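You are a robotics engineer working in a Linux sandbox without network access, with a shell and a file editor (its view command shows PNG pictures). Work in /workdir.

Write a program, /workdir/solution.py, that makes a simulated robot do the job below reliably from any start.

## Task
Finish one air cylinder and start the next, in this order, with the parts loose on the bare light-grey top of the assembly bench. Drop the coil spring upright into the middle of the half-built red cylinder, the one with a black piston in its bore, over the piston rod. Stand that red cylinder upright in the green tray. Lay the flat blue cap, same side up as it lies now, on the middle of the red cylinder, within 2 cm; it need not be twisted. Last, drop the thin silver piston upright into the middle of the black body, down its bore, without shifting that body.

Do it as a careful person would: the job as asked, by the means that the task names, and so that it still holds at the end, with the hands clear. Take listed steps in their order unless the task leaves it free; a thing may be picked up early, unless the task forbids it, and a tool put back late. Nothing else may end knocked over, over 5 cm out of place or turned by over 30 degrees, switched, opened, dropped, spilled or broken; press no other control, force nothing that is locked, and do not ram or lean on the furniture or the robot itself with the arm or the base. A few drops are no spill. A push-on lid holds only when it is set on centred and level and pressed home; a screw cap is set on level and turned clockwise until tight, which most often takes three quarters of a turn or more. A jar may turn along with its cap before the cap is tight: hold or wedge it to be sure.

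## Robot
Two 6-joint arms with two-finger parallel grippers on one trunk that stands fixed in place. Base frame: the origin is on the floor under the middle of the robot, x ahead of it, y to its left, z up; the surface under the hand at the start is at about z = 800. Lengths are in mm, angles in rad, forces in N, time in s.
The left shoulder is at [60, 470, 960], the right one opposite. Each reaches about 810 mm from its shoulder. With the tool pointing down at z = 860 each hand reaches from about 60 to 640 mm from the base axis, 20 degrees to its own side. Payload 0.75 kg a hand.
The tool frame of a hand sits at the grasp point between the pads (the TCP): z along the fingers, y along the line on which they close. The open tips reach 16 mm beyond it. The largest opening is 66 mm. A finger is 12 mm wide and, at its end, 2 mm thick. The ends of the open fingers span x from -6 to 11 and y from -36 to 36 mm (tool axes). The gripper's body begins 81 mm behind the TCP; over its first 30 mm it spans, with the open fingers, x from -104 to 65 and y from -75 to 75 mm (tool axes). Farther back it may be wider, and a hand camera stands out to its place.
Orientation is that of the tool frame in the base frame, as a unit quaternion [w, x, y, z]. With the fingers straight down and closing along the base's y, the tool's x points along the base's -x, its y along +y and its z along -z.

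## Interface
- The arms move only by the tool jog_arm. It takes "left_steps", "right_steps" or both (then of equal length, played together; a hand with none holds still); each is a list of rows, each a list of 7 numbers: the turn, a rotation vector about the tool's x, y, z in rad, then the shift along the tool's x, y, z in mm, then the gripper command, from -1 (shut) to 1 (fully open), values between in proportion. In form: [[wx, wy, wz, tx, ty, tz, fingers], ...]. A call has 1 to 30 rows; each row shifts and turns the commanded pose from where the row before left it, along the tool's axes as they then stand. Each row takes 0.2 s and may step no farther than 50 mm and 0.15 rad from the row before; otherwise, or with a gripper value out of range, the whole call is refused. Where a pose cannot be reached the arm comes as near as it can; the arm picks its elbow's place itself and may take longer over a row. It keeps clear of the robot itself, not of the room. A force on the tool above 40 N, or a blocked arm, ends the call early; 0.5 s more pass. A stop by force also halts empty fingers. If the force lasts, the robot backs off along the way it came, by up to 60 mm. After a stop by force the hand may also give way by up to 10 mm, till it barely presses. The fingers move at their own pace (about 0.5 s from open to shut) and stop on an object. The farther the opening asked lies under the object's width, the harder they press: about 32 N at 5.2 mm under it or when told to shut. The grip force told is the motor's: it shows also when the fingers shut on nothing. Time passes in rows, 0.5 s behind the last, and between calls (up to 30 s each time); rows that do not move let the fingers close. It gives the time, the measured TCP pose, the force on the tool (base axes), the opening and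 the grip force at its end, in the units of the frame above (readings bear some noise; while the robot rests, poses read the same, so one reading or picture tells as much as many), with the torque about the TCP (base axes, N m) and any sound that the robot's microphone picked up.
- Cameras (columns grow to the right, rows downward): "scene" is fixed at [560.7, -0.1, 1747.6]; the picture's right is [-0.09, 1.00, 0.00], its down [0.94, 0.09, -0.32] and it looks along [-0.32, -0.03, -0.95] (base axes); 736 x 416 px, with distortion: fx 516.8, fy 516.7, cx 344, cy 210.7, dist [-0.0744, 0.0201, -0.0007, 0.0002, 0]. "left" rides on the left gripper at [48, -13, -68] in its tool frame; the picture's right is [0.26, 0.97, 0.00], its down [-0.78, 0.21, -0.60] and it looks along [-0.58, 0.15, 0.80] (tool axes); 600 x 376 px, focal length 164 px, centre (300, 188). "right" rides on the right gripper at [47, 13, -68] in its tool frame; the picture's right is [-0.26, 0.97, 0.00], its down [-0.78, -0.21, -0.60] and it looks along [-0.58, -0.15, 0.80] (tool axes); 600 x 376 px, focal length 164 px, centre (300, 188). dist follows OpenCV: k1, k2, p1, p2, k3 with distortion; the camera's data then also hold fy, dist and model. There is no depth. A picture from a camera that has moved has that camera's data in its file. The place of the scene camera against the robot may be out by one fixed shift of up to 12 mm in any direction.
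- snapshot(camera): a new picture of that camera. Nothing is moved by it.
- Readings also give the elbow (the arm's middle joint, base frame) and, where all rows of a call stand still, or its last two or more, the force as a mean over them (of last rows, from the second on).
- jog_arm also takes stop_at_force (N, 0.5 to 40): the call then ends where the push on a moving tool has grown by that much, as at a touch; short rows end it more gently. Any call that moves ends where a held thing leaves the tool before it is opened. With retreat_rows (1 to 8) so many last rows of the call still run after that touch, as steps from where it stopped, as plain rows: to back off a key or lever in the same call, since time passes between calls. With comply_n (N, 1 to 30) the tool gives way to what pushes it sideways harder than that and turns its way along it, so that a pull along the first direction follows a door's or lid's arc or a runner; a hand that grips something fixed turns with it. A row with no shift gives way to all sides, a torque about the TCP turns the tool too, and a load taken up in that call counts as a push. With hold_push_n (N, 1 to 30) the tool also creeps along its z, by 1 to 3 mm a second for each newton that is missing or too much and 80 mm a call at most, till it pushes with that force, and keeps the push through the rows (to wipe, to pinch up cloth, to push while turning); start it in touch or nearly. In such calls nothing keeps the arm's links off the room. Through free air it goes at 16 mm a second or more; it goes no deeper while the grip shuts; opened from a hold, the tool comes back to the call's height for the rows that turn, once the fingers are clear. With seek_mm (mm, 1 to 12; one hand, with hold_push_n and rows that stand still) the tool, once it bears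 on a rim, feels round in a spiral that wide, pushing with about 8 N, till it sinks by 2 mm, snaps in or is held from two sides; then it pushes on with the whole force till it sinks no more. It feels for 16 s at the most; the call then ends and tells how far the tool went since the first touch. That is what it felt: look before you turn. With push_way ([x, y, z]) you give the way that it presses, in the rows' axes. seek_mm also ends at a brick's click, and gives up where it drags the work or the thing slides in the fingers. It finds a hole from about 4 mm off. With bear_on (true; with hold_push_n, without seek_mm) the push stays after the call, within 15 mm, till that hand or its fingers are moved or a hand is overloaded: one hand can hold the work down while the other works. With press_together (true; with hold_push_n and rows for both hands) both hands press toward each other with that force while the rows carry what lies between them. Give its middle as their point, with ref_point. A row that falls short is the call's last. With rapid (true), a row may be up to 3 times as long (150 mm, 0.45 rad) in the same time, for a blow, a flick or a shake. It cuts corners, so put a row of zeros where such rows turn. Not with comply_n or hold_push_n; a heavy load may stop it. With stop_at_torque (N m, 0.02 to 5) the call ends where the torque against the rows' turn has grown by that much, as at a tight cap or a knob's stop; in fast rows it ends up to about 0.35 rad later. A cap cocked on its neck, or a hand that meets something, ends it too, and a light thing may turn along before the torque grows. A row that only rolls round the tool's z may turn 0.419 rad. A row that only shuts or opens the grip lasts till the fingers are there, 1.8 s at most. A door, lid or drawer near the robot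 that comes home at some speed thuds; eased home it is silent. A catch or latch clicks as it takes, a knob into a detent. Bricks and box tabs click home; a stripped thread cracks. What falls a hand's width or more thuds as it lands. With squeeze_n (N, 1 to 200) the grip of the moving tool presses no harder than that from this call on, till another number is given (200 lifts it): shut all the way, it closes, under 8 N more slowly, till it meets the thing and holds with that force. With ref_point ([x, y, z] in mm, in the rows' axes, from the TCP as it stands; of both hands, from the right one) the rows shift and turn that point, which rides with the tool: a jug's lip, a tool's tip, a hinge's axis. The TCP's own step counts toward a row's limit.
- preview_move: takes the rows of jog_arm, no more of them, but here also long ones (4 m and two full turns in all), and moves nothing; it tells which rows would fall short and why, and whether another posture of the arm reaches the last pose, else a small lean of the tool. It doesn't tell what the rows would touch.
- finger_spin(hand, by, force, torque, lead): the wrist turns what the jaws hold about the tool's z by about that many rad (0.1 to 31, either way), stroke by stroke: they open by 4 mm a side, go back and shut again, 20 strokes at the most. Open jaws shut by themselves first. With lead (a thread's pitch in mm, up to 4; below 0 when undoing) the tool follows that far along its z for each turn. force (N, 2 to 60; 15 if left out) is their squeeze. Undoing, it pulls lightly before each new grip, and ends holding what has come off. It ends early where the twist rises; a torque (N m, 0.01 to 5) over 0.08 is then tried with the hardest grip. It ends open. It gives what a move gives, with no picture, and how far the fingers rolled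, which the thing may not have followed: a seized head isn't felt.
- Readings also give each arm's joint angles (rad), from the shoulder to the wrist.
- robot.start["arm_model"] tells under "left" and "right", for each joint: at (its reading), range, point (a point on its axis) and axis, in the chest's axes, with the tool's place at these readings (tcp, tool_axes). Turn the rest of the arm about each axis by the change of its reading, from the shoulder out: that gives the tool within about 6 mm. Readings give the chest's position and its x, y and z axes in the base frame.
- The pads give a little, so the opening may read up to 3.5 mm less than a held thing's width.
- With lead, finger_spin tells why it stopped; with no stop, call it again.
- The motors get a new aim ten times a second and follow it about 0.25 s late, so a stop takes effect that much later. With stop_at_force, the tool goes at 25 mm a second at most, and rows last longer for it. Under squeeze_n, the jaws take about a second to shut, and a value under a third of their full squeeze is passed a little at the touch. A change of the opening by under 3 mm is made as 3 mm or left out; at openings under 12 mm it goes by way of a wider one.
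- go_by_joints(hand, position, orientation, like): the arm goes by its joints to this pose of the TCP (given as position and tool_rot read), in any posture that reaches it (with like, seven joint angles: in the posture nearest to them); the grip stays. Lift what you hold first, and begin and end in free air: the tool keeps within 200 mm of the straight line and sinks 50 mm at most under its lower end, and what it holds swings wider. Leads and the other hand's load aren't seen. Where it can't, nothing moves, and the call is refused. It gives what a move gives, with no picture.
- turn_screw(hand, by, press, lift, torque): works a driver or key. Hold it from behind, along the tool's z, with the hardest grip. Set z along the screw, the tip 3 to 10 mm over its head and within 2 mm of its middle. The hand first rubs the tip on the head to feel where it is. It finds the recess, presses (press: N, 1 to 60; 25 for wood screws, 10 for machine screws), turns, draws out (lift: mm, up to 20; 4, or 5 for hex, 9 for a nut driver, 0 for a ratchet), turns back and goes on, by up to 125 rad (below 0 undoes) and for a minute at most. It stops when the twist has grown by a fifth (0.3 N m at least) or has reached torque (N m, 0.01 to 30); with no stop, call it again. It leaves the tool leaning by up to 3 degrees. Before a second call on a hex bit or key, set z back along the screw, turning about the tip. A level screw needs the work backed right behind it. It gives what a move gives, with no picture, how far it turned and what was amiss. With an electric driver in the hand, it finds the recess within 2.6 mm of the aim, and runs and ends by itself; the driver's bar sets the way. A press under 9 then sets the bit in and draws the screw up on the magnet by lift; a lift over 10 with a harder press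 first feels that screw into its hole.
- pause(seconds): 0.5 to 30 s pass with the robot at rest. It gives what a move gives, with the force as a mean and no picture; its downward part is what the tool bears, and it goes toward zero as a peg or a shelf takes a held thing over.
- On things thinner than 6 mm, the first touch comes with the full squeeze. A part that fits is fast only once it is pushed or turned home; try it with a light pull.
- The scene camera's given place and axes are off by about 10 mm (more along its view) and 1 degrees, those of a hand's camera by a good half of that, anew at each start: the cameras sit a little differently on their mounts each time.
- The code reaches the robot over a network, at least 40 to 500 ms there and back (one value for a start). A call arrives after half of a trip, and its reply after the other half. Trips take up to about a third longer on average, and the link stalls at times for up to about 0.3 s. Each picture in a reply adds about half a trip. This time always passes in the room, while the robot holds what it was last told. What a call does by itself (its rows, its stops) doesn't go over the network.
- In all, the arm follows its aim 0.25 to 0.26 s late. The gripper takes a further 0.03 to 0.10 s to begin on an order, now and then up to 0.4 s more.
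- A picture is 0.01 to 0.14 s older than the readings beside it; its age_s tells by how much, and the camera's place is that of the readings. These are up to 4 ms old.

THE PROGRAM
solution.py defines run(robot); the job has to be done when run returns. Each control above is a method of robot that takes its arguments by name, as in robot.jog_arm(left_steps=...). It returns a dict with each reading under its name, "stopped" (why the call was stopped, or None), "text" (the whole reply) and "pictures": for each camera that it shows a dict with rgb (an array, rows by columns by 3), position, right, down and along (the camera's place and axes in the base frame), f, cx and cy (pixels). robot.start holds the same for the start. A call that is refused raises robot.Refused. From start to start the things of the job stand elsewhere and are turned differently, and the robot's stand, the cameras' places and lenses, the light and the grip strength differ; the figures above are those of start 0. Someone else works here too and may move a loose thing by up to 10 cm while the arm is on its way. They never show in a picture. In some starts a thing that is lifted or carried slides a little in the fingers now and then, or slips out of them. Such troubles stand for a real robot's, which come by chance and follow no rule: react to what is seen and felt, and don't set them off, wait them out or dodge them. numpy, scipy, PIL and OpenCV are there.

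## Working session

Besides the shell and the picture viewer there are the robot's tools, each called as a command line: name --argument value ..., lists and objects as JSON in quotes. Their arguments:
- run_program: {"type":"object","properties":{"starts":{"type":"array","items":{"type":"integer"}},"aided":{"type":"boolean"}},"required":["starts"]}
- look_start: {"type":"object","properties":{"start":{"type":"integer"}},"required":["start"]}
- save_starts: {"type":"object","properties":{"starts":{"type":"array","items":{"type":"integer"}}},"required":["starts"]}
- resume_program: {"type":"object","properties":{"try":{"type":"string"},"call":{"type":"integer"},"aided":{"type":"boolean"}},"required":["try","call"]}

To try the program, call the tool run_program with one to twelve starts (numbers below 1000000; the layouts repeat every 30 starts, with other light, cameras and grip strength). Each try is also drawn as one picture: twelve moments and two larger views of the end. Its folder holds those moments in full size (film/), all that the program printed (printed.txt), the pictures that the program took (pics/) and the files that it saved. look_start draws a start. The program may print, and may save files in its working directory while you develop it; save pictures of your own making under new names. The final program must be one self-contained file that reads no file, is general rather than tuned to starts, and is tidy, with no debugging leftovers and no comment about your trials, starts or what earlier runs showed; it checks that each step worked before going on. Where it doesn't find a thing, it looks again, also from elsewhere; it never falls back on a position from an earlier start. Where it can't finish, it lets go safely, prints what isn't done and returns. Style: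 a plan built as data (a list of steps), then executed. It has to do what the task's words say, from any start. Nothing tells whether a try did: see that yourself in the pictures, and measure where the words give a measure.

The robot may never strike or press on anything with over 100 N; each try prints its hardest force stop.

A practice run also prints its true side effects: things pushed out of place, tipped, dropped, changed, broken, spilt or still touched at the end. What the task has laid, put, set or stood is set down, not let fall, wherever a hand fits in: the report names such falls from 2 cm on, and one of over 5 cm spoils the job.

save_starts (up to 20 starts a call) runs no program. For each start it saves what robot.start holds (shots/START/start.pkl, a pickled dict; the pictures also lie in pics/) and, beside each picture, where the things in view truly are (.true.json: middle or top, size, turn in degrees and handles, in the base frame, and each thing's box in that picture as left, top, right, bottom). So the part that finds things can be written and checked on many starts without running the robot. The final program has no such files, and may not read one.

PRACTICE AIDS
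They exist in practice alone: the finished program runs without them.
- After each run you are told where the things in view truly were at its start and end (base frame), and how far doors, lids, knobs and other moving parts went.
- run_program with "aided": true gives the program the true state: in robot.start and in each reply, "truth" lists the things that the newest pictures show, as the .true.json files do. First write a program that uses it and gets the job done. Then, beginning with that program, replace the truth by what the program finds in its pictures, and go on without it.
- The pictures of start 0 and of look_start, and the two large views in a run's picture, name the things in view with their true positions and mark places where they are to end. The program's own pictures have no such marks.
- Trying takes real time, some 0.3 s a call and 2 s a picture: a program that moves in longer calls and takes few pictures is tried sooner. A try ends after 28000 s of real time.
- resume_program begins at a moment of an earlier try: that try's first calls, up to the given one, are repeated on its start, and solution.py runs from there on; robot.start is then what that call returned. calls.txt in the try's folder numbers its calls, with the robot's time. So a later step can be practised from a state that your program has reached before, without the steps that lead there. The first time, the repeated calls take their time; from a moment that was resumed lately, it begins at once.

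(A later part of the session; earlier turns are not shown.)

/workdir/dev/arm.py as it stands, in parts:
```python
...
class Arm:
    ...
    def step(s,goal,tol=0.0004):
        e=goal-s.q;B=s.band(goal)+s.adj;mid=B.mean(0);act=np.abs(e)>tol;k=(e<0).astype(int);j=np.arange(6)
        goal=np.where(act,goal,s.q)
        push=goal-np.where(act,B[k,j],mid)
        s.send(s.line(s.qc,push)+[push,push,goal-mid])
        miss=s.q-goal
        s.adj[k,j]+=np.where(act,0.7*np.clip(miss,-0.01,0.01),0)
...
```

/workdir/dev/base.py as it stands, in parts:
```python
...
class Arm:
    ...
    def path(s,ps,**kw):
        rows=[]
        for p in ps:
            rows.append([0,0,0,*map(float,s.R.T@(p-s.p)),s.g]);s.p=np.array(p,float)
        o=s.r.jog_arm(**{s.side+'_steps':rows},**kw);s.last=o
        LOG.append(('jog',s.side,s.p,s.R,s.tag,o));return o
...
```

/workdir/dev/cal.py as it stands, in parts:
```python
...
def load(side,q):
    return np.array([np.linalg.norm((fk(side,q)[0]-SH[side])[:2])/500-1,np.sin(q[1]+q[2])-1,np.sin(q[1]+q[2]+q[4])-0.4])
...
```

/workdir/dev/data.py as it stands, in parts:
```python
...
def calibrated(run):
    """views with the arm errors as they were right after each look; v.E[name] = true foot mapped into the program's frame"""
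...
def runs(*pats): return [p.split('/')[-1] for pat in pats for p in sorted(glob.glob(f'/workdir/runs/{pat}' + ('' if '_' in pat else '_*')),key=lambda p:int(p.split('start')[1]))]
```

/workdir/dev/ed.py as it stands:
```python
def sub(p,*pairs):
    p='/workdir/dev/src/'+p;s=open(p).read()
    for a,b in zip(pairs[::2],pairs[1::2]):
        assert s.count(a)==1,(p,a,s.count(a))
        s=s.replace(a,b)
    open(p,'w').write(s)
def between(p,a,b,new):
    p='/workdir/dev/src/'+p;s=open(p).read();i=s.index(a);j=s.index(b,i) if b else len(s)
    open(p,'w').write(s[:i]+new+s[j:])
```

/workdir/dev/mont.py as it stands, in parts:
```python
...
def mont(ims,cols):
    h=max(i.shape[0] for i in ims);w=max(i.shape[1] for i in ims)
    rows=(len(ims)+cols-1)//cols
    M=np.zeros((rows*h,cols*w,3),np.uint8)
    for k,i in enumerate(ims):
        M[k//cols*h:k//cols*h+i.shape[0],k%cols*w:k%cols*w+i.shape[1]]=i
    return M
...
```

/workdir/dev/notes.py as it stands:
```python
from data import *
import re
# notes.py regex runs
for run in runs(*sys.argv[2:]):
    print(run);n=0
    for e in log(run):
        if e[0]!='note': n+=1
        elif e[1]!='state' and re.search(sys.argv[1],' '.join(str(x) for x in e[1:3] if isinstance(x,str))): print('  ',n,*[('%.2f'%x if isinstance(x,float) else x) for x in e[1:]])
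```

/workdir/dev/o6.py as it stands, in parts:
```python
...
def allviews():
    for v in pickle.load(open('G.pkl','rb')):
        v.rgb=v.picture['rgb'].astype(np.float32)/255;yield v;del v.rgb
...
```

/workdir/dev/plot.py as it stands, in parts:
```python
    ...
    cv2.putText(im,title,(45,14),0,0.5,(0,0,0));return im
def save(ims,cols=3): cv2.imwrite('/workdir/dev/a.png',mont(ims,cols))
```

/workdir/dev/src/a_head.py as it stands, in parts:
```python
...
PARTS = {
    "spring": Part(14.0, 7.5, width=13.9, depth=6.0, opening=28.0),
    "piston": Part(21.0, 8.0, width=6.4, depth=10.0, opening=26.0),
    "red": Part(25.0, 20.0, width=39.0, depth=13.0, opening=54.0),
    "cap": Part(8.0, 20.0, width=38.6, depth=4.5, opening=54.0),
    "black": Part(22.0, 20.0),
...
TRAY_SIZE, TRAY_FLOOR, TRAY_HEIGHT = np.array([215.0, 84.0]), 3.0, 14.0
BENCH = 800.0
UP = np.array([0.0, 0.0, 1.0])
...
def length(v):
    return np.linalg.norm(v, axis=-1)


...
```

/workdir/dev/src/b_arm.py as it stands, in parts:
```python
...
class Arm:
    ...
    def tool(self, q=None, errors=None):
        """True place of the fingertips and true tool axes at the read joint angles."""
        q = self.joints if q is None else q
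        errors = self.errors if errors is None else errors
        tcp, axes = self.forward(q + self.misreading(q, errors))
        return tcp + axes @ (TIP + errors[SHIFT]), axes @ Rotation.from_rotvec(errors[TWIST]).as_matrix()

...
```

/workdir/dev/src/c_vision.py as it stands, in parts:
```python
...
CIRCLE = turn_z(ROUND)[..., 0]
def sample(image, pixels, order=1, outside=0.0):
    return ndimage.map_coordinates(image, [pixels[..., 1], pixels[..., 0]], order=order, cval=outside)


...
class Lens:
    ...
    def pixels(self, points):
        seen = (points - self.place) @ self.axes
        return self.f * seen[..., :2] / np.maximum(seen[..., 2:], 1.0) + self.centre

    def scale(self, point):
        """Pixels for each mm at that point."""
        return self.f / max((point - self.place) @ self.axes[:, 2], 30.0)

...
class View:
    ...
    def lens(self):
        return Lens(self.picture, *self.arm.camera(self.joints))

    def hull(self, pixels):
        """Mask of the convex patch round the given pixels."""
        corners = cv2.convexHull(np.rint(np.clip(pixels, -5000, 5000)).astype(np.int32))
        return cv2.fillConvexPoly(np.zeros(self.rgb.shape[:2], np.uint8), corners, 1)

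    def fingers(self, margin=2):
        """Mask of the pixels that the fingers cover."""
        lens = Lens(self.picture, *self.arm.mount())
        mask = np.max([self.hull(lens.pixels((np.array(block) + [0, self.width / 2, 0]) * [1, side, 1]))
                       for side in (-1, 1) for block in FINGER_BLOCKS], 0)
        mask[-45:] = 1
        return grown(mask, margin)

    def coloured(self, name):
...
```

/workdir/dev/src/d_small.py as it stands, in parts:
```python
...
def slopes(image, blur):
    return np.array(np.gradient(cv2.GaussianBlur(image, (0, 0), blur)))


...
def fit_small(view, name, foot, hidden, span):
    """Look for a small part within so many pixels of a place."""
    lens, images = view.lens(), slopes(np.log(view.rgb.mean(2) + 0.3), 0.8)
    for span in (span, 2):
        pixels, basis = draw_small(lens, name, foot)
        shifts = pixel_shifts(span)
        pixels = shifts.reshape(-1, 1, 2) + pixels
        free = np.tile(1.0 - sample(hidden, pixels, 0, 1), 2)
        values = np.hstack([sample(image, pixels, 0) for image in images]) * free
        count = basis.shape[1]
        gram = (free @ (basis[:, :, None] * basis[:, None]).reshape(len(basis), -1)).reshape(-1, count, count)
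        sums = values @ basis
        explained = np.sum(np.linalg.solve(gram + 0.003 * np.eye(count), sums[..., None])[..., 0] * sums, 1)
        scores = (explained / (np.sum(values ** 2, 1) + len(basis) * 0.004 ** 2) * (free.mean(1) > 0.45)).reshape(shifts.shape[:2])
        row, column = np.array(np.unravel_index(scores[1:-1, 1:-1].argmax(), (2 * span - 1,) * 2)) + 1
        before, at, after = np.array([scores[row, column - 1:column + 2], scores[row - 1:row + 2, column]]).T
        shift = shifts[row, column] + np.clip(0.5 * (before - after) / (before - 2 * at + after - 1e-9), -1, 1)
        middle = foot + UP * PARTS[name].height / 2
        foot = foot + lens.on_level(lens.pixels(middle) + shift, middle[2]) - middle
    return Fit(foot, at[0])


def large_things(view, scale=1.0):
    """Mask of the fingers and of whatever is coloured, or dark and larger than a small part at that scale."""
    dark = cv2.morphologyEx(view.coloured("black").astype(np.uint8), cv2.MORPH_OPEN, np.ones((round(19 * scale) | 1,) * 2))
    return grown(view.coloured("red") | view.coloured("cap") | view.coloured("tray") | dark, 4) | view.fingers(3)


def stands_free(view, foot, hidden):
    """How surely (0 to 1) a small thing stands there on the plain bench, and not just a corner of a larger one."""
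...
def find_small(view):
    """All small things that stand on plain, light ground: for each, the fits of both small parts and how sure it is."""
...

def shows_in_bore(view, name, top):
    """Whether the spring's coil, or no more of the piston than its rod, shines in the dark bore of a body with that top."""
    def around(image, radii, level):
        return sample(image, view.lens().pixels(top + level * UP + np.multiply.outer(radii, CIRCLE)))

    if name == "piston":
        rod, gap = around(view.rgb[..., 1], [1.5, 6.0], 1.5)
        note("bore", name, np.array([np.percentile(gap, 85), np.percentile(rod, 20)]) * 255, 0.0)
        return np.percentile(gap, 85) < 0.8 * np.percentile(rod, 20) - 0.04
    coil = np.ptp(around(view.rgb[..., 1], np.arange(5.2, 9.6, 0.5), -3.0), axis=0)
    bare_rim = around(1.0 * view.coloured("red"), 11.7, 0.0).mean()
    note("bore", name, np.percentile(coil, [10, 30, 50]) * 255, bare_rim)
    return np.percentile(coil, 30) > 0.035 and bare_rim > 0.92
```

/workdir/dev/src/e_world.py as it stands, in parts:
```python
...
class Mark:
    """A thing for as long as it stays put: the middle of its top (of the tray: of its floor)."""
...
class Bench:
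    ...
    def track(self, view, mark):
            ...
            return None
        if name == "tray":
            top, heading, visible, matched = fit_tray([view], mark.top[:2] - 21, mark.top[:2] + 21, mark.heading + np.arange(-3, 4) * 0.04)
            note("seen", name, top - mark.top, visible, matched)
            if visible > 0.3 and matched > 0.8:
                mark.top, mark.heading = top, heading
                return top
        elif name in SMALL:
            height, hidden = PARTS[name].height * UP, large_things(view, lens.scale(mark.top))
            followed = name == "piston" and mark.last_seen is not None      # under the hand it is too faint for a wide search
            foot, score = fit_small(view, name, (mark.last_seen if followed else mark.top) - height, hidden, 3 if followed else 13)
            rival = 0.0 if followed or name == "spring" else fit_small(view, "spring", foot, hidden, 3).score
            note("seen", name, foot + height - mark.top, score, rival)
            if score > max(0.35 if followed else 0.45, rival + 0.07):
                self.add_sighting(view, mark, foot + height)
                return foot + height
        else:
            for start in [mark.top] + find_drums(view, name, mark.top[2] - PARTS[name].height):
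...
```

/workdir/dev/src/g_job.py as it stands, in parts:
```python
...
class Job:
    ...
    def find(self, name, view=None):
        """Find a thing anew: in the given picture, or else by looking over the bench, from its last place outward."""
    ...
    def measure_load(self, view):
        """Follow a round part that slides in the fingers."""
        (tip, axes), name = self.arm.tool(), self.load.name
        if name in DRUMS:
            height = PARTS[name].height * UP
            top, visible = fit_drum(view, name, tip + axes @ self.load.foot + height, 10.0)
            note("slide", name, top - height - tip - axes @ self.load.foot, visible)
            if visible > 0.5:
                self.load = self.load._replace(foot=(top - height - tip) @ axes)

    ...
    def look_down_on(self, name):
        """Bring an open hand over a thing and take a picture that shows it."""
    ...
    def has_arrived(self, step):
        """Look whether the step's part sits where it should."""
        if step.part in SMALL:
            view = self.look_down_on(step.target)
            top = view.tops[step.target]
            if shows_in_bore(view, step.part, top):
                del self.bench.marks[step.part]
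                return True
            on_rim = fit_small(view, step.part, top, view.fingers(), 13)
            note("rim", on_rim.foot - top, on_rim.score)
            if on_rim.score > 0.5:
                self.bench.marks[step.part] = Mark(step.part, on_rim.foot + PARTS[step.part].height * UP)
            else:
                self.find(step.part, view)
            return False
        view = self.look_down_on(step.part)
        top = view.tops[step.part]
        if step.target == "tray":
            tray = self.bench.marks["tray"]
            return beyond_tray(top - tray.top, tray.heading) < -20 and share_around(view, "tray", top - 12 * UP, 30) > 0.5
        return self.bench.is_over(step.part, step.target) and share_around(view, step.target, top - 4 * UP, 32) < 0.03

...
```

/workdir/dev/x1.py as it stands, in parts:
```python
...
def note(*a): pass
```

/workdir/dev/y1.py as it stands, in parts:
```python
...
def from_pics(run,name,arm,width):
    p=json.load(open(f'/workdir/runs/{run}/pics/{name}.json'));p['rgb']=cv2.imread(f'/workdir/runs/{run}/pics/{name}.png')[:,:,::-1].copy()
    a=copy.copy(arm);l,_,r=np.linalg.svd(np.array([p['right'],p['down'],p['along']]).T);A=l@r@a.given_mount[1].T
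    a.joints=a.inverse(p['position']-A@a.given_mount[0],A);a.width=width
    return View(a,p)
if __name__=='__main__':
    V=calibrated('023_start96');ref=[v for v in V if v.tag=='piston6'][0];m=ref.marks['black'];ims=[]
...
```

run_program --starts '[40,41,43,45,47,51]' --aided true

```text
start 40: the program ran to its end; ended at 202 s after 153 calls; force stops 0; side effects: none; picture: runs/025_start40/film.png
truly, at the start (base frame, mm): coil spring middle [399.0, 26.0, 807.0], turned -42.0 degrees; half-built cylinder middle [475.0, -53.0, 812.0], turned -90.0 degrees; finished tray top [548.0, -263.0, 803.0], turned -88.0 degrees; dispensed cylinder cap middle [412.0, -176.0, 804.0], turned 46.0 degrees; thin piston middle [383.0, 191.0, 810.0], turned -164.0 degrees; narrow-bore cylinder body middle [421.0, 100.0, 811.0], turned 11.0 degrees; wide piston middle [475.0, -53.0, 813.0], turned -105.0 degrees; finished tray middle [548.0, -263.0, 807.0], turned -88.0 degrees; gauge lever middle [657.0, -322.0, 940.0], turned to -0.0 degrees (shut 0.0, open 55.0)
truly, at the end (base frame, mm): coil spring middle [478.0, -55.0, 831.0], turned -51.0 degrees; half-built cylinder middle [476.0, -52.0, 812.0], turned -89.0 degrees; finished tray top [548.0, -263.0, 803.0], turned -88.0 degrees; dispensed cylinder cap middle [412.0, -176.0, 804.0], turned 46.0 degrees; thin piston middle [423.0, 98.0, 813.0], turned -136.0 degrees; narrow-bore cylinder body middle [422.0, 99.0, 811.0], turned 12.0 degrees; finished tray middle [548.0, -263.0, 807.0], turned -88.0 degrees; gauge lever middle [657.0, -322.0, 940.0], turned to -0.0 degrees (shut 0.0, open 55.0)
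truly, parts that move: gauge lever turns from 0 (shut) to 55 (open) degrees: -0 at the start, -0 to -0 on the way, -0 at the end; right plug front thumb screw turns from 0 (shut) to 270 (open) degrees: 0 at the start, 0 to 0 on the way, 0 at the end; gauge zero key slides from 0 (shut) to 3 (open) mm: -0 at the start, -0 to -0 on the way, -0 at the end; gauge foot slides from 0 (shut) to 58 (open) mm: -0 at the start, -0 to -0 on the way, -0 at the end; leak tester guard turns from 0 (shut) to 100 (open) degrees: 0 at the start, 0 to 0 on the way, 0 at the end; right plug rear thumb screw turns from 0 (shut) to 270 (open) degrees: 0 at the start, 0 to 0 on the way, 0 at the end; spring shuttle slides from 0 (shut) to 76 (open) mm: 0 at the start, 0 to 0 on the way, 0 at the end
fault piston -0.9 2.0
fault spring -1.6 3.7
calls 154 pics 24 cpu 14

start 41: the program ran to its end; ended at 499 s after 286 calls; force stops 0; side effects: none; picture: runs/025_start41/film.png
truly, at the start (base frame, mm): coil spring middle [546.0, 204.0, 807.0], turned -25.0 degrees; half-built cylinder middle [475.0, 83.0, 812.0], turned -90.0 degrees; finished tray top [496.0, -171.0, 803.0], turned -61.0 degrees; dispensed cylinder cap middle [353.0, 118.0, 804.0], turned 14.0 degrees; thin piston middle [331.0, 221.0, 810.0], turned -129.0 degrees; narrow-bore cylinder body middle [459.0, 165.0, 811.0], turned -117.0 degrees; finished tray middle [496.0, -171.0, 807.0], turned -61.0 degrees; wide piston middle [475.0, 83.0, 813.0], turned -105.0 degrees; right signal plug middle [707.0, -38.0, 851.0], turned -90.0 degrees; gauge lever middle [657.0, -322.0, 940.0], turned to -0.0 degrees (shut 0.0, open 55.0); left plug front thumb screw middle [684.0, 317.0, 860.0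], turned to 0.0 degrees (shut 0.0, open 270.0); right signal cable middle [741.0, -11.0, 862.0]; left signal plug middle [707.0, 317.0, 851.0], turned -90.0 degrees
truly, at the end (base frame, mm): coil spring middle [478.0, 77.0, 832.0], turned -40.0 degrees; half-built cylinder middle [476.0, 83.0, 812.0], turned -90.0 degrees; finished tray top [496.0, -171.0, 803.0], turned -61.0 degrees; dispensed cylinder cap middle [353.0, 118.0, 804.0], turned 14.0 degrees; thin piston middle [459.0, 165.0, 813.0], turned -133.0 degrees; narrow-bore cylinder body middle [460.0, 165.0, 811.0], turned -117.0 degrees; gauge lever middle [657.0, -322.0, 940.0], turned to -0.0 degrees (shut 0.0, open 55.0); finished tray middle [496.0, -171.0, 807.0], turned -61.0 degrees
truly, parts that move: gauge lever turns from 0 (shut) to 55 (open) degrees: -0 at the start, -0 to -0 on the way, -0 at the end; left plug front thumb screw turns from 0 (shut) to 270 (open) degrees: 0 at the start, 0 to 0 on the way, 0 at the end; left plug rear thumb screw turns from 0 (shut) to 270 (open) degrees: 0 at the start, 0 to 0 on the way, 0 at the end; right plug front thumb screw turns from 0 (shut) to 270 (open) degrees: 0 at the start, 0 to 0 on the way, 0 at the end; right plug rear thumb screw turns from 0 (shut) to 270 (open) degrees: 0 at the start, 0 to 0 on the way, 0 at the end
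fault piston -3.5 -3.4
fault spring -3.1 5.9
While trying to drop the coil spring into the red cylinder: the spring part is nowhere to be seen.
While trying to drop the coil spring into the red cylinder: the spring part is nowhere to be seen.
While trying to drop the coil spring into the red cylinder: the spring part is nowhere to be seen.
Not done: drop the coil spring into the red cylinder.
calls 287 pics 69 cpu 73

start 43: the program ran to its end; ended at 459 s after 319 calls; force stops 0; side effects: none; picture: runs/025_start43/film.png
truly, at the start (base frame, mm): coil spring middle [599.0, 35.0, 807.0], turned -101.0 degrees; half-built cylinder middle [525.0, 24.0, 812.0], turned -90.0 degrees; finished tray top [590.0, -155.0, 803.0], turned -90.0 degrees; dispensed cylinder cap middle [484.0, -150.0, 804.0], turned -100.0 degrees; thin piston middle [342.0, 136.0, 810.0], turned 156.0 degrees; narrow-bore cylinder body middle [442.0, 216.0, 811.0], turned -40.0 degrees; wide piston middle [525.0, 24.0, 813.0], turned -105.0 degrees; finished tray middle [590.0, -155.0, 807.0], turned -90.0 degrees
truly, at the end (base frame, mm): coil spring middle [527.0, 18.0, 832.0], turned -106.0 degrees; half-built cylinder middle [526.0, 23.0, 812.0], turned -90.0 degrees; finished tray top [590.0, -155.0, 803.0], turned -90.0 degrees; dispensed cylinder cap middle [484.0, -150.0, 804.0], turned -100.0 degrees; thin piston middle [442.0, 216.0, 813.0], turned 168.0 degrees; narrow-bore cylinder body middle [442.0, 216.0, 811.0], turned -40.0 degrees
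truly, parts that move: right plug front thumb screw turns from 0 (shut) to 270 (open) degrees: 0 at the start, 0 to 0 on the way, 0 at the end; gauge lever turns from 0 (shut) to 55 (open) degrees: -0 at the start, -0 to -0 on the way, -0 at the end; gauge zero key slides from 0 (shut) to 3 (open) mm: -0 at the start, -0 to -0 on the way, -0 at the end; gauge foot slides from 0 (shut) to 58 (open) mm: -0 at the start, -0 to -0 on the way, -0 at the end; leak tester guard turns from 0 (shut) to 100 (open) degrees: 0 at the start, 0 to 0 on the way, 0 at the end; test key slides from 0 (shut) to 3 (open) mm: -0 at the start, -0 to -0 on the way, -0 at the end; cap feed key slides from 0 (shut) to 3 (open) mm: -0 at the start, -0 to -0 on the way, -0 at the end; left plug front thumb screw turns from 0 (shut) to 270 (open) degrees: 0 at the start, 0 to 0 on the way, 0 at the end
fault piston -4.8 -3.3
fault spring -1.8 5.5
While trying to drop the coil spring into the red cylinder: the spring part is nowhere to be seen.
While trying to drop the coil spring into the red cylinder: the spring part is nowhere to be seen.
While trying to drop the coil spring into the red cylinder: the spring part is nowhere to be seen.
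Not done: drop the coil spring into the red cylinder.
calls 320 pics 70 cpu 74

start 45: the program ran to its end; ended at 367 s after 235 calls; force stops 0; side effects: none; picture: runs/025_start45/film.png
truly, at the start (base frame, mm): coil spring middle [530.0, -303.0, 807.0], turned -127.0 degrees; half-built cylinder middle [475.0, -262.0, 812.0], turned -90.0 degrees; finished tray top [579.0, -483.0, 803.0], turned 68.0 degrees; dispensed cylinder cap middle [305.0, -319.0, 804.0], turned -2.0 degrees; thin piston middle [463.0, -171.0, 810.0], turned -52.0 degrees; narrow-bore cylinder body middle [548.0, 27.0, 811.0], turned 157.0 degrees; wide piston middle [475.0, -262.0, 813.0], turned -105.0 degrees; finished tray middle [579.0, -483.0, 807.0], turned 68.0 degrees; gauge lever middle [657.0, -372.0, 940.0], turned to -0.0 degrees (shut 0.0, open 55.0); gauge foot middle [708.0, -407.0, 848.0], slid to -0.0 (shut 0.0, open 58.0); leak tester guard middle [716.0, -530.0, 867.0], turned to 0.0 degrees (shut 0.0, open 100.0); test key middle [706.0, -590.0, 845.0], slid to -0.0 (shut 0.0, open 3.0); right signal plug middle [707.0, -88.0, 851.0], turned -90.0 degrees
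truly, at the end (base frame, mm): coil spring middle [481.0, -263.0, 832.0], turned -118.0 degrees; half-built cylinder middle [475.0, -262.0, 812.0], turned -90.0 degrees; finished tray top [579.0, -483.0, 803.0], turned 68.0 degrees; dispensed cylinder cap middle [305.0, -319.0, 804.0], turned -2.0 degrees; thin piston middle [547.0, 28.0, 813.0], turned -88.0 degrees; narrow-bore cylinder body middle [548.0, 27.0, 811.0], turned 157.0 degrees; wide piston middle [475.0, -262.0, 813.0], turned -105.0 degrees; gauge lever middle [657.0, -372.0, 940.0], turned to -0.0 degrees (shut 0.0, open 55.0); finished tray middle [579.0, -483.0, 807.0], turned 68.0 degrees
truly, parts that move: gauge lever turns from 0 (shut) to 55 (open) degrees: -0 at the start, -0 to -0 on the way, -0 at the end; gauge foot slides from 0 (shut) to 58 (open) mm: -0 at the start, -0 to -0 on the way, -0 at the end; leak tester guard turns from 0 (shut) to 100 (open) degrees: 0 at the start, 0 to 0 on the way, 0 at the end; test key slides from 0 (shut) to 3 (open) mm: -0 at the start, -0 to -0 on the way, -0 at the end; left plug front thumb screw turns from 0 (shut) to 270 (open) degrees: 0 at the start, 0 to 0 on the way, 0 at the end; right plug front thumb screw turns from 0 (shut) to 270 (open) degrees: 0 at the start, 0 to 0 on the way, 0 at the end; right plug rear thumb screw turns from 0 (shut) to 270 (open) degrees: 0 at the start, 0 to 0 on the way, 0 at the end; spring shuttle slides from 0 (shut) to 76 (open) mm: 0 at the start, 0 to 0 on the way, 0 at the end
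fault piston -0.2 2.5
fault spring -6.0 1.3
While trying to drop the coil spring into the red cylinder: the spring part is nowhere to be seen.
While trying to drop the coil spring into the red cylinder: the spring part is nowhere to be seen.
While trying to drop the coil spring into the red cylinder: the spring part is nowhere to be seen.
Not done: drop the coil spring into the red cylinder.
calls 236 pics 62 cpu 51

start 47: the program ran to its end; ended at 419 s after 257 calls; force stops 0; side effects: none; picture: runs/025_start47/film.png
truly, at the start (base frame, mm): half-built cylinder middle [344.0, -23.0, 812.0], turned -90.0 degrees; finished tray top [345.0, -271.0, 803.0], turned -76.0 degrees; dispensed cylinder cap middle [400.0, -50.0, 804.0], turned -98.0 degrees; thin piston middle [361.0, 80.0, 810.0], turned -51.0 degrees; narrow-bore cylinder body middle [445.0, 248.0, 811.0], turned -110.0 degrees; wide piston middle [344.0, -23.0, 813.0], turned -105.0 degrees; finished tray middle [345.0, -271.0, 807.0], turned -76.0 degrees
truly, at the end (base frame, mm): coil spring middle [344.0, -27.0, 832.0], turned -58.0 degrees; half-built cylinder middle [344.0, -23.0, 812.0], turned -90.0 degrees; finished tray top [345.0, -271.0, 803.0], turned -76.0 degrees; dispensed cylinder cap middle [400.0, -50.0, 804.0], turned -98.0 degrees; thin piston middle [445.0, 247.0, 813.0], turned -20.0 degrees; narrow-bore cylinder body middle [445.0, 247.0, 811.0], turned -110.0 degrees; finished tray middle [345.0, -271.0, 807.0], turned -76.0 degrees; gauge lever middle [657.0, -322.0, 940.0], turned to -0.0 degrees (shut 0.0, open 55.0)
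truly, parts that move: gauge lever turns from 0 (shut) to 55 (open) degrees: -0 at the start, -0 to -0 on the way, -0 at the end; right plug front thumb screw turns from 0 (shut) to 270 (open) degrees: 0 at the start, 0 to 0 on the way, 0 at the end; right plug rear thumb screw turns from 0 (shut) to 270 (open) degrees: 0 at the start, 0 to 0 on the way, 0 at the end; gauge foot slides from 0 (shut) to 58 (open) mm: -0 at the start, -0 to -0 on the way, -0 at the end; leak tester guard turns from 0 (shut) to 100 (open) degrees: 0 at the start, 0 to 0 on the way, 0 at the end; test key slides from 0 (shut) to 3 (open) mm: -0 at the start, -0 to -0 on the way, -0 at the end; spring shuttle slides from 0 (shut) to 76 (open) mm: 0 at the start, 0 to 0 on the way, 0 at the end; left plug front thumb screw turns from 0 (shut) to 270 (open) degrees: 0 at the start, 0 to 0 on the way, 0 at the end
fault piston -3.7 -3.0
fault spring -1.2 4.7
While trying to drop the coil spring into the red cylinder: the spring part is nowhere to be seen.
While trying to drop the coil spring into the red cylinder: the spring part is nowhere to be seen.
While trying to drop the coil spring into the red cylinder: the spring part is nowhere to be seen.
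Not done: drop the coil spring into the red cylinder.
calls 258 pics 63 cpu 53

start 51: the program ran to its end; ended at 451 s after 310 calls; force stops 0; side effects: none; picture: runs/025_start51/film.png
truly, at the start (base frame, mm): coil spring middle [493.0, 41.0, 807.0], turned -81.0 degrees; half-built cylinder middle [525.0, -87.0, 812.0], turned -90.0 degrees; finished tray top [526.0, -356.0, 803.0], turned -158.0 degrees; dispensed cylinder cap middle [462.0, -194.0, 804.0], turned -67.0 degrees; thin piston middle [440.0, -17.0, 810.0], turned 139.0 degrees; narrow-bore cylinder body middle [576.0, 22.0, 811.0], turned -163.0 degrees; finished tray middle [526.0, -356.0, 807.0], turned -158.0 degrees; wide piston middle [525.0, -87.0, 813.0], turned -105.0 degrees; gauge lever middle [707.0, -272.0, 940.0], turned to -0.0 degrees (shut 0.0, open 55.0); wide-bore cylinder body middle [747.0, 565.0, 981.0], turned -78.0 degrees; workpiece pallet middle [805.0, 598.0, 954.0], turned -90.0 degrees
truly, at the end (base frame, mm): coil spring middle [531.0, -88.0, 832.0], turned -100.0 degrees; half-built cylinder middle [526.0, -85.0, 812.0], turned -90.0 degrees; finished tray top [526.0, -356.0, 803.0], turned -158.0 degrees; dispensed cylinder cap middle [462.0, -194.0, 804.0], turned -67.0 degrees; thin piston middle [576.0, 22.0, 813.0], turned 150.0 degrees; narrow-bore cylinder body middle [576.0, 22.0, 811.0], turned -163.0 degrees; finished tray middle [526.0, -356.0, 807.0], turned -158.0 degrees
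truly, parts that move: gauge lever turns from 0 (shut) to 55 (open) degrees: -0 at the start, -0 to -0 on the way, -0 at the end; right plug front thumb screw turns from 0 (shut) to 270 (open) degrees: 0 at the start, 0 to 0 on the way, 0 at the end; gauge foot slides from 0 (shut) to 58 (open) mm: -0 at the start, -0 to -0 on the way, -0 at the end; leak tester guard turns from 0 (shut) to 100 (open) degrees: 0 at the start, 0 to 0 on the way, 0 at the end; parts scale tare button slides from 0 (shut) to 2 (open) mm: -0 at the start, -0 to -0 on the way, -0 at the end; cap feed key slides from 0 (shut) to 3 (open) mm: -0 at the start, -0 to -0 on the way, -0 at the end; spring shuttle slides from 0 (shut) to 76 (open) mm: 0 at the start, 0 to 0 on the way, 0 at the end; spring feed key slides from 0 (shut) to 3 (open) mm: -0 at the start, -0 to -0 on the way, -0 at the end
fault piston -3.6 -3.4
While trying to drop the coil spring into the red cylinder: the spring part was not at its place.
fault spring -5.3 0.9
While trying to drop the coil spring into the red cylinder: the spring part is nowhere to be seen.
While trying to drop the coil spring into the red cylinder: the spring part is nowhere to be seen.
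Not done: drop the coil spring into the red cylinder.
calls 311 pics 63 cpu 52
```

```bash
cd /workdir/dev; python notes.py '^(rim|bore)' 025 | awk '/^025/{print;k=0;next}{if(k++<5)print}'; cat > z2.py <<'E'
from y1 import *
import os
if not os.path.exists('A.pkl'):
    import o6
    A=[v for v in o6.allviews() if v.tag=='springA' and 'red' in v.tops and v.run[:3]>='017']
    for run in runs('023','024','025'):
        vs=[v for v in calibrated(run) if v.tag in('springA','search') and 'red' in v.tops and length(v.arm.tool(v.joints)[0]-v.tops['red']-35*UP)<25]
        for v in vs: v.run=run;v.arm.robot=None;del v.rgb;A.append(v)
    pickle.dump(A,open('A.pkl','wb'))
A=pickle.load(open('A.pkl','rb'))
for v in A: v.rgb=v.picture['rgb'].astype(np.float32)/255;v.off=v.T['spring']-v.T['red']
if __name__=='__main__':
    ims=[]
    for v in A[-32:]:
        L=v.lens();c=np.rint(L.pixels(v.tops['red'])).astype(int)
        im=cv2.resize(v.picture['rgb'][c[1]-29:c[1]+29,c[0]-29:c[0]+29,::-1],None,fx=3,fy=3,interpolation=cv2.INTER_CUBIC)
        ims.append(cv2.putText(im,v.run[9:]+' z%d'%v.off[2],(2,10),0,0.35,(0,255,255)))
    cv2.imwrite('/workdir/dev/a.png',mont(ims,8))
E
python z2.py
```

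```text
025_start40
   94 bore piston [ 25.34 100.11] 0.00
   152 bore spring [39.08 53.39 56.43] 1.00
025_start41
   90 bore piston [124.11 114.74] 0.00
   90 rim [4.29 2.36 0.  ] 0.77
   151 bore piston [ 38.65 110.09] 0.00
   209 bore spring [ 6.12 12.52 15.63] 0.87
   209 rim [ 1.42 -6.55  0.  ] 0.33
025_start43
   107 bore piston [103.33  95.4 ] 0.00
   107 rim [4.05 3.8  0.  ] 0.72
   167 bore piston [ 30.61 107.09] 0.00
   227 bore spring [4.49 6.78 7.95] 0.94
   227 rim [ 1.9  -5.23  0.  ] 0.35
025_start45
   100 bore piston [ 41.27 112.75] 0.00
   158 bore spring [13.16 45.12 57.31] 0.85
   158 rim [ 5.75 -0.17  0.  ] 0.46
   184 bore spring [ 5.51 20.25 39.23] 0.84
   184 rim [ 5.65 -0.3   0.  ] 0.49
025_start47
   97 bore piston [ 32.33 110.95] 0.00
   154 bore spring [ 7.68 20.3  43.21] 0.90
   154 rim [ 0.   -4.23  0.  ] 0.51
   188 bore spring [ 4.32 13.89 31.49] 0.86
   188 rim [-0.13 -4.11  0.  ] 0.47
025_start51
   130 bore piston [135.7  102.62] 0.00
   130 rim [4.17 3.64 0.  ] 0.78
   185 bore piston [ 32.34 129.26] 0.00
   259 bore spring [ 3.47 13.23 18.7 ] 0.81
   259 rim [ 4.7  -1.95  0.  ] 0.39
```

View /workdir/dev/a.png

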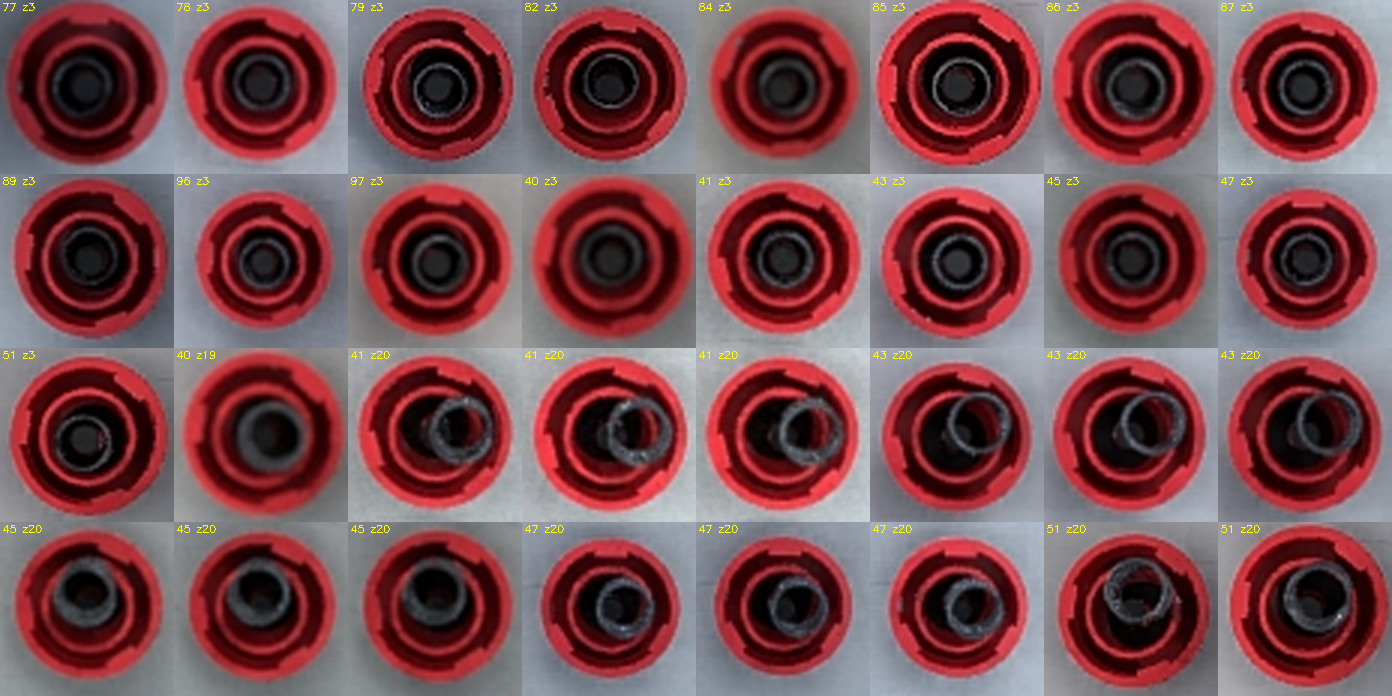

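```bash
cd /workdir/dev; python - <<'E'
from ed import *
sub('d_small.py','''    lens, images = view.lens(), slopes(np.log(view.rgb.mean(2) + 0.3), 0.8)
''','''    redness = np.maximum(view.rgb[..., 0] - view.rgb[..., 1:].max(2) - 0.06, 0)      # red is made dark, for a spring on the cylinder
    lens, images = view.lens(), slopes(np.log(np.maximum(view.rgb.mean(2) - 0.8 * redness, 0.05) + 0.3), 0.8)
''')
E
cat > z3.py <<'E'
from z2 import *
R=[]
for v in A:
    top=v.tops['red'];a=fit_small(v,'spring',top,v.fingers(),13);b=fit_small(v,'spring',top-17*UP,v.fingers(),4)
    R.append((int(v.run[9:]),v.off[2],a.score,b.score,a.score-b.score,*(a.foot-top-v.off)[:2]))
R=np.array(R);g=R[R[:,1]<6];print(len(g));print(g[np.argsort(g[:,4])[-5:]]);print(g.min(0),g.max(0));print(R[R[:,1]>=6])
import o6
S={}
for v in o6.allviews():
    if v.run[:3]>='019':
        if v.tag=='spring6' and 'red' in v.tops: S.setdefault('empty red',[]).append([fit_small(v,'spring',v.tops['red'],v.fingers(),13).score,fit_small(v,'spring',v.tops['red']-17*UP,v.fingers(),4).score])
        if v.tag in('piston6','pistonA') and 'black' in v.tops: S.setdefault(v.tag,[]).append([fit_small(v,'piston',v.tops['black'],v.fingers(),13).score])
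for k,s in S.items(): print(k,np.percentile(s,[0,50,90,100],0).T)
E
python z3.py
```

```text
46
[[ 75.     3.     0.73   0.75  -0.02   1.08  -0.65]
 [ 73.     3.     0.28   0.29  -0.01   2.46 -10.82]
 [ 97.     3.     0.64   0.65  -0.01   0.53   1.06]
 [ 58.     3.     0.3    0.31  -0.01 -10.32   2.99]
 [ 40.     3.     0.53   0.51   0.02   0.69   0.46]]
[ 40.     3.     0.23   0.29  -0.21 -10.74 -10.82] [97.    3.    0.73  0.75  0.02  2.52  5.66]
[[40.   19.    0.84  0.28  0.55 -0.28  0.15]
 [41.   20.    0.72  0.12  0.6  -0.56 -0.52]
 [41.   20.    0.63  0.05  0.58 -0.54 -0.51]
 [41.   20.    0.65  0.06  0.59 -0.62 -0.45]
 [43.   20.    0.61  0.09  0.51  0.85 -0.1 ]
 [43.   20.    0.72  0.08  0.64  0.72 -0.1 ]
 [43.   20.    0.65  0.09  0.56  0.78 -0.17]
 [45.   20.    0.83  0.43  0.4  -0.4   0.7 ]
 [45.   20.    0.87  0.3   0.57 -0.45  0.64]
 [45.   20.    0.79  0.22  0.57 -0.28  0.56]
 [47.   20.    0.86  0.28  0.58 -0.06 -0.14]
 [47.   20.    0.79  0.35  0.44 -0.14 -0.1 ]
 [47.   20.    0.84  0.18  0.66  0.1  -0.19]
 [51.   20.    0.73  0.07  0.66 -0.22  1.01]
 [51.   20.    0.78  0.21  0.58 -0.55  0.62]]
empty red [[0.14 0.2  0.27 0.34]
 [0.11 0.22 0.33 0.45]]
piston6 [[0.41 0.52 0.59 0.63]]
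pistonA [[0.68 0.76 0.8  0.83]]
```

```bash
cd /workdir/dev; cat > z4.py <<'E'
from y1 import *
import o6
S={}
def f(v):
    top=v.tops['black'];a=fit_small(v,'piston',top,v.fingers(),13);b=fit_small(v,'piston',top-18*UP,v.fingers(),4);L=v.lens()
    return [a.score,a.score-b.score,np.median(sample(v.rgb[...,1],L.pixels(a.foot+6.5*CIRCLE+3*UP)))/np.median(sample(v.rgb[...,1],L.pixels(top+18.7*CIRCLE)))]
for v in o6.allviews():
    if v.run[:3]>='019' and v.tag in('piston6','pistonA') and 'black' in v.tops: S.setdefault(v.tag,[]).append(f(v))
for k,s in S.items(): print(k,np.percentile(s,[0,50,90,100],0).T)
for run in runs('025'):
    for v in calibrated(run):
        if v.tag=='pistonA' and v.T['piston'][2]>820: print(run,np.array(f(v)))
E
python z4.py; python notes.py '^(seen piston|piston[023])' 025_start41 025_start43 | tr '\n' ' '
```

```text
piston6 [[ 0.41  0.52  0.59  0.63]
 [-0.28 -0.13  0.05  0.12]
 [ 0.05  0.1   0.17  0.22]]
pistonA [[ 0.68  0.76  0.8   0.83]
 [-0.12 -0.05 -0.    0.09]
 [ 0.27  0.54  0.72  0.82]]
025_start41 [ 0.81 -0.03  2.28]
025_start43 [ 0.77 -0.02  2.46]
025_start51 [0.82 0.03 2.69]
025_start41    31 piston0    36 seen piston [0.15 0.6  0.  ] 0.70 0.24    39 piston2    40 seen piston [-0.65 -0.59  0.  ] 0.75 0.00    45 piston3    46 seen piston [ 0.06 -0.25  0.  ] 0.74 0.00    90 piston0    92 seen piston [ 0.24 -0.54  0.  ] 0.78 0.63    95 piston2    96 seen piston [0.39 0.97 0.  ] 0.75 0.00    100 piston3    101 seen piston [-1.25 -0.3   0.  ] 0.71 0.00 025_start43    32 piston0    37 seen piston [0.25 0.96 0.  ] 0.66 0.28    40 piston2    41 seen piston [-0.51 -0.38  0.  ] 0.76 0.00    46 piston3    47 seen piston [-0.37  0.16  0.  ] 0.66 0.00    107 piston0    109 seen piston [0.57 0.17 0.  ] 0.75 0.61    112 piston2    113 seen piston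 [-0.55  0.1   0.  ] 0.73 0.00    119 piston3    120 seen piston [-0.21 -0.25  0.  ] 0.66 0.00 
```

```bash
cd /workdir/dev; python - <<'E'
from ed import *
between('d_small.py','def shows_in_bore',None,'''def foot_on_rim(view, name, top):
    """The foot of a small part that has missed the bore and stands on the body with that top; else None."""
    foot, score = fit_small(view, name, top, view.fingers(), 13)
    if name == "spring":
        high = score > fit_small(view, name, top - 17 * UP, view.fingers(), 4).score + 0.2
    else:
        high = np.median(view.around(view.rgb[..., 1], foot + 3 * UP, 6.5)) > 1.3 * np.median(view.around(view.rgb[..., 1], top, 18.7))
    return foot if high and score > 0.45 else None


def shows_in_bore(view, name, top):
    """Whether the spring's coil, or no more of the piston than its rod, shines in the dark bore of the body with that top."""
    if name == "piston":
        rod, gap = view.around(view.rgb[..., 1], top + 1.5 * UP, [1.5, 6.0])
        note("bore", name, np.array([np.percentile(gap, 85), np.percentile(rod, 20)]) * 255, 0.0)
        return np.percentile(gap, 85) < 0.8 * np.percentile(rod, 20) - 0.04
    coil = np.ptp(view.around(view.rgb[..., 1], top - 3 * UP, np.arange(5.2, 9.6, 0.5)), axis=0)
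    bare_rim = view.around(1.0 * view.coloured("red"), top, 11.7).mean()
    note("bore", name, np.percentile(coil, [10, 30, 50]) * 255, bare_rim)
    return np.percentile(coil, 30) > 0.035 and bare_rim > 0.92 and foot_on_rim(view, name, top) is None


''')
sub('c_vision.py','''    def hull(self, pixels):''','''    def around(self, image, middle, radii):
        """An image's values along level circles."""
        return sample(image, self.lens().pixels(middle + np.multiply.outer(radii, CIRCLE)))

    def hull(self, pixels):''')
between('g_job.py','            on_rim = fit_small','            return False\n        view = self.look_down_on(step.part)','''            if (foot := foot_on_rim(view, step.part, top)) is None:
                self.find(step.part, view)
            else:
                note("rim", foot - top)
                self.bench.marks[step.part] = Mark(step.part, foot + PARTS[step.part].height * UP)
''')
sub('e_world.py','''            height, hidden = PARTS[name].height * UP, large_things(view, lens.scale(mark.top))
''','''            height = PARTS[name].height * UP
            on_body = (mark.top - height)[2] > BENCH + TRAY_HEIGHT
            hidden = view.fingers(3) if on_body else large_things(view, lens.scale(mark.top))
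''')
E
cat > z5.py <<'E'
from z2 import *
print([(v.run[9:],v.off[2]) for v in A if shows_in_bore(v,'spring',v.tops['red'])!=(v.off[2]<6) or (foot_on_rim(v,'spring',v.tops['red']) is None)!=(v.off[2]<6)])
print(np.sort([np.percentile(np.ptp(v.around(v.rgb[..., 1], v.tops['red'] - 3 * UP, np.arange(5.2, 9.6, 0.5)), axis=0),30)*255 for v in A if v.off[2]<6])[:8])
E
python z5.py; cat t7.py; cat ../runs/022_start97/printed.txt; python notes.py '^(search|locate spring|seen spring|spring0)' 024_start45 025_start51 023_start97| cut -c1-220
```

```text
[]
[22.7  25.02 28.27 28.56 32.36 35.42 35.77 36.49]
from data import *
import time
for run in runs(*sys.argv[1:]):
    t=time.time();arms,V=views(run);V=[v for v in V if v.tag=='survey'];B=Bench(list(arms.values()));B.measure_outline(V[:2],21);o=[B.near,B.far,B.left]
    for a in arms.values(): calibrate_mount([v for v in V if v.arm is a])
    for _ in range(2):
        B.marks,B.sightings={},[]
        for n in DRUMS: B.locate(n,V)
        B.measure_outline(V,9)
    for n in ('tray',*SMALL): B.locate(n,V)
    t1=time.time()
    print(run,np.array(o),np.array([B.near,B.far,B.left]),' '.join(f'{n}:{np.round((m.top-V[-1].T[n])[:2])}' for n,m in B.marks.items()),'%.0f'%((np.degrees(B.marks['tray'].heading)-V[-1].full['tray']['yaw']+90)%180-90) if 'tray' in B.marks else None)
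    for st in PLAN:
        if st.target in B.marks:
            a,tu,le=best_grip(B,st);s=best_seat(B,a,st,le);print('  ',st.part,a.side[0],'%.1f %.2f'%(tu,le),'-> %.1f %s %.0f %.1f'%(s.strain,s.on,length(s.offset),s.turn),end=';')
    print(' t %.0f %.0f'%(t1-t,time.time()-t1))
While trying to drop the coil spring into the red cylinder: the spring part is nowhere to be seen.
024_start45
   32 locate spring [(array([ 459., -173.,  814.]), np.float64(-1.71)), (array([ 462., -176.,  814.]), np.float64(-1.71)), (array([ 461., -173.,  814.]), np.float64(-1.71)), (array([ 530., -302.,  814.]), np.float64(0.29
   32 spring0
   34 seen spring [-0.46 -0.42  0.  ] 0.84 0.00
   38 seen spring [-0.4  -0.14  0.  ] 0.90 0.00
   44 seen spring [-0.03 -0.07  0.  ] 0.92 0.00
   88 search
025_start51
   32 locate spring [(array([487.,  43., 814.]), np.float64(0.57)), (array([439., -15., 814.]), np.float64(-0.1)), (array([487.,  43., 814.]), np.float64(0.57)), (array([487.,  43., 814.]), np.float64(0.57)), (array([487
   185 spring0
   190 seen spring [0.68 0.44 0.  ] 0.73 0.00
   194 seen spring [ -3.45 -12.94   0.  ] 0.17 0.00
   194 locate spring []
   194 search
   197 locate spring [(array([427., 117., 814.]), np.float64(0.46)), (array([427., 117., 814.]), np.float64(0.46))]
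   197 spring0
   199 seen spring [-0.6   1.65  0.  ] 0.69 0.00
   203 seen spring [-0.35  0.81  0.  ] 0.85 0.00
   210 seen spring [ 0.26 -0.05  0.  ] 0.82 0.00
   259 locate spring []
   259 search
   261 locate spring []
   263 locate spring []
   265 locate spring []
   267 locate spring []
   269 locate spring []
   271 locate spring []
   273 locate spring [(array([ 641., -193.,  814.]), np.float64(-0.1))]
   275 locate spring [(array([ 641., -193.,  814.]), np.float64(-0.1))]
   277 locate spring [(array([ 641., -193.,  814.]), np.float64(-0.1))]
   279 locate spring []
   281 locate spring []
   283 locate spring []
   285 locate spring []
   285 search
   287 locate spring []
   289 locate spring []
   291 locate spring []
   293 locate spring []
   295 locate spring []
   297 locate spring []
   299 locate spring []
   301 locate spring []
   303 locate spring []
   305 locate spring []
   307 locate spring []
   309 locate spring []
023_start97
   33 locate spring [(array([457.,  83., 814.]), np.float64(0.58)), (array([338.,   6., 814.]), np.float64(-0.96)), (array([458.,  82., 814.]), np.float64(0.58)), (array([457.,  82., 814.]), np.float64(0.58)), (array([45
   33 spring0
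   38 seen spring [0.18 0.32 0.  ] 0.89 0.00
   42 seen spring [-0.02  0.12  0.  ] 0.89 0.00
   51 seen spring [ 6.96 -0.47  0.  ] 0.42 0.00
   51 locate spring []
   51 search
   54 locate spring [(array([457.,  83., 814.]), np.float64(0.18))]
   54 spring0
   56 seen spring [0.03 0.18 0.  ] 0.90 0.00
   60 seen spring [-0.3  -0.32  0.  ] 0.87 0.00
   66 seen spring [-0.14 -0.07  0.  ] 0.82 0.00
```

```bash
cd /workdir/dev; python notes.py '^(locate tray|outline)' 024_start45 023_start97| cut -c1-120; cat > z6.py <<'E'
from y1 import *
V=calibrated('023_start97');arms={v.arm.side:v.arm for v in V};m=[v for v in V if v.tag=='spring0'][0].marks['spring'];ims=[]
F=sorted(f.split('/')[-1][:-4] for f in glob.glob('/workdir/runs/022_start97/pics/*.png'))[13:29]
for f in F:
    v=from_pics('022_start97',f,arms[f[4:]],28 if f[4:]=='left' else 66);L=v.lens();p=L.pixels(m-7*UP);hid=large_things(v)
    ft=fit_small(v,'spring',m-14*UP,hid,9) if 0<p[0]<600 and 0<p[1]<376 else None
    print(f,p.round(),'%.0f'%length(m-L.place),[(s.foot[:2].round(),round(s.score,2),round(q.score,2),round(u,2)) for s,q,u in find_small(v)],ft and (round(ft.score,2),stands_free(v,ft.foot,hid)))
    im=v.picture['rgb'][:,:,::-1].copy();cv2.circle(im,tuple(np.clip(p,-999,999).astype(int)),22,(0,0,255));ims.append(cv2.putText(cv2.resize(im,None,fx=.6,fy=.6,interpolation=cv2.INTER_AREA),f,(2,12),0,.4,(0,255,255)))
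cv2.imwrite('a.png',mont(ims,4))
E
python z6.py | sed 's/np.float64//g;s/array//g'
```

```text
024_start45
   13 outline 224.00 574.00 344.00
   32 outline 240.00 590.00 351.00
   32 outline 240.00 590.00 351.00
   32 locate tray [ 569. -476.  803.] 0.47 0.96
   90 locate tray [ 260. -431.  803.] 0.25 0.60
   92 locate tray [ 260. -431.  803.] 0.25 0.60
   94 locate tray [ 260. -431.  803.] 0.25 0.60
   96 locate tray [ 569. -479.  803.] 0.55 0.94
   98 locate tray [ 569. -479.  803.] 0.55 0.94
   100 locate tray [ 569. -479.  803.] 0.55 0.94
   102 locate tray [ 578. -485.  803.] 0.84 0.95
023_start97
   14 outline 262.00 612.00 399.00
   33 outline 294.00 644.00 407.00
   33 outline 294.00 644.00 408.00
   33 locate tray [ 497. -284.  803.] 0.99 0.99
047_left [300. 106.] 136 [(([454.,  80.]), (0.9), (0.71), (1.0)), (([321., -10.]), (0.48), (0.66), (0.53))] ((0.9), (1.0))
052_left [290. 164.] 106 [(([455.,  79.]), (0.83), (0.8), (0.53))] ((0.82), (0.5354405522527267))
061_left [293. 165.] 95 [] ((0.46), 0.0)
081_left [209. 209.] 144 [(([450.,   8.]), (0.39), (0.7), (0.19))] ((0.0), 0.0)
088_left [196. 267.] 159 [] ((0.0), 0.0)
100_left [191. 274.] 155 [] ((0.0), 0.0)
110_left [190. 274.] 152 [] ((0.0), 0.0)
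113_left [190. 274.] 153 [] ((0.0), 0.0)
125_left [209. 253.] 174 [] ((0.0), 0.0)
127_left [262. 142.] 178 [] ((0.12), 0.0)
129_left [136.  45.] 233 [(([334.,   3.]), (0.51), (0.81), (1.0))] ((0.01), 0.0)
132_left [217. 195.] 201 [(([327.,   9.]), (0.65), (0.78), (1.0))] ((0.0), 0.0)
134_left [264. -32.] 235 [(([335.,   2.]), (0.64), (0.66), (1.0))] None
136_left [285. 128.] 180 [(([335.,   2.]), (0.37), (0.94), (1.0))] ((0.03), 0.0)
139_left [207. 170.] 194 [(([333.,   3.]), (0.53), (0.83), (0.8))] ((0.0), 0.0)
141_left [306. 241.] 209 [] ((0.08), 0.0)
```

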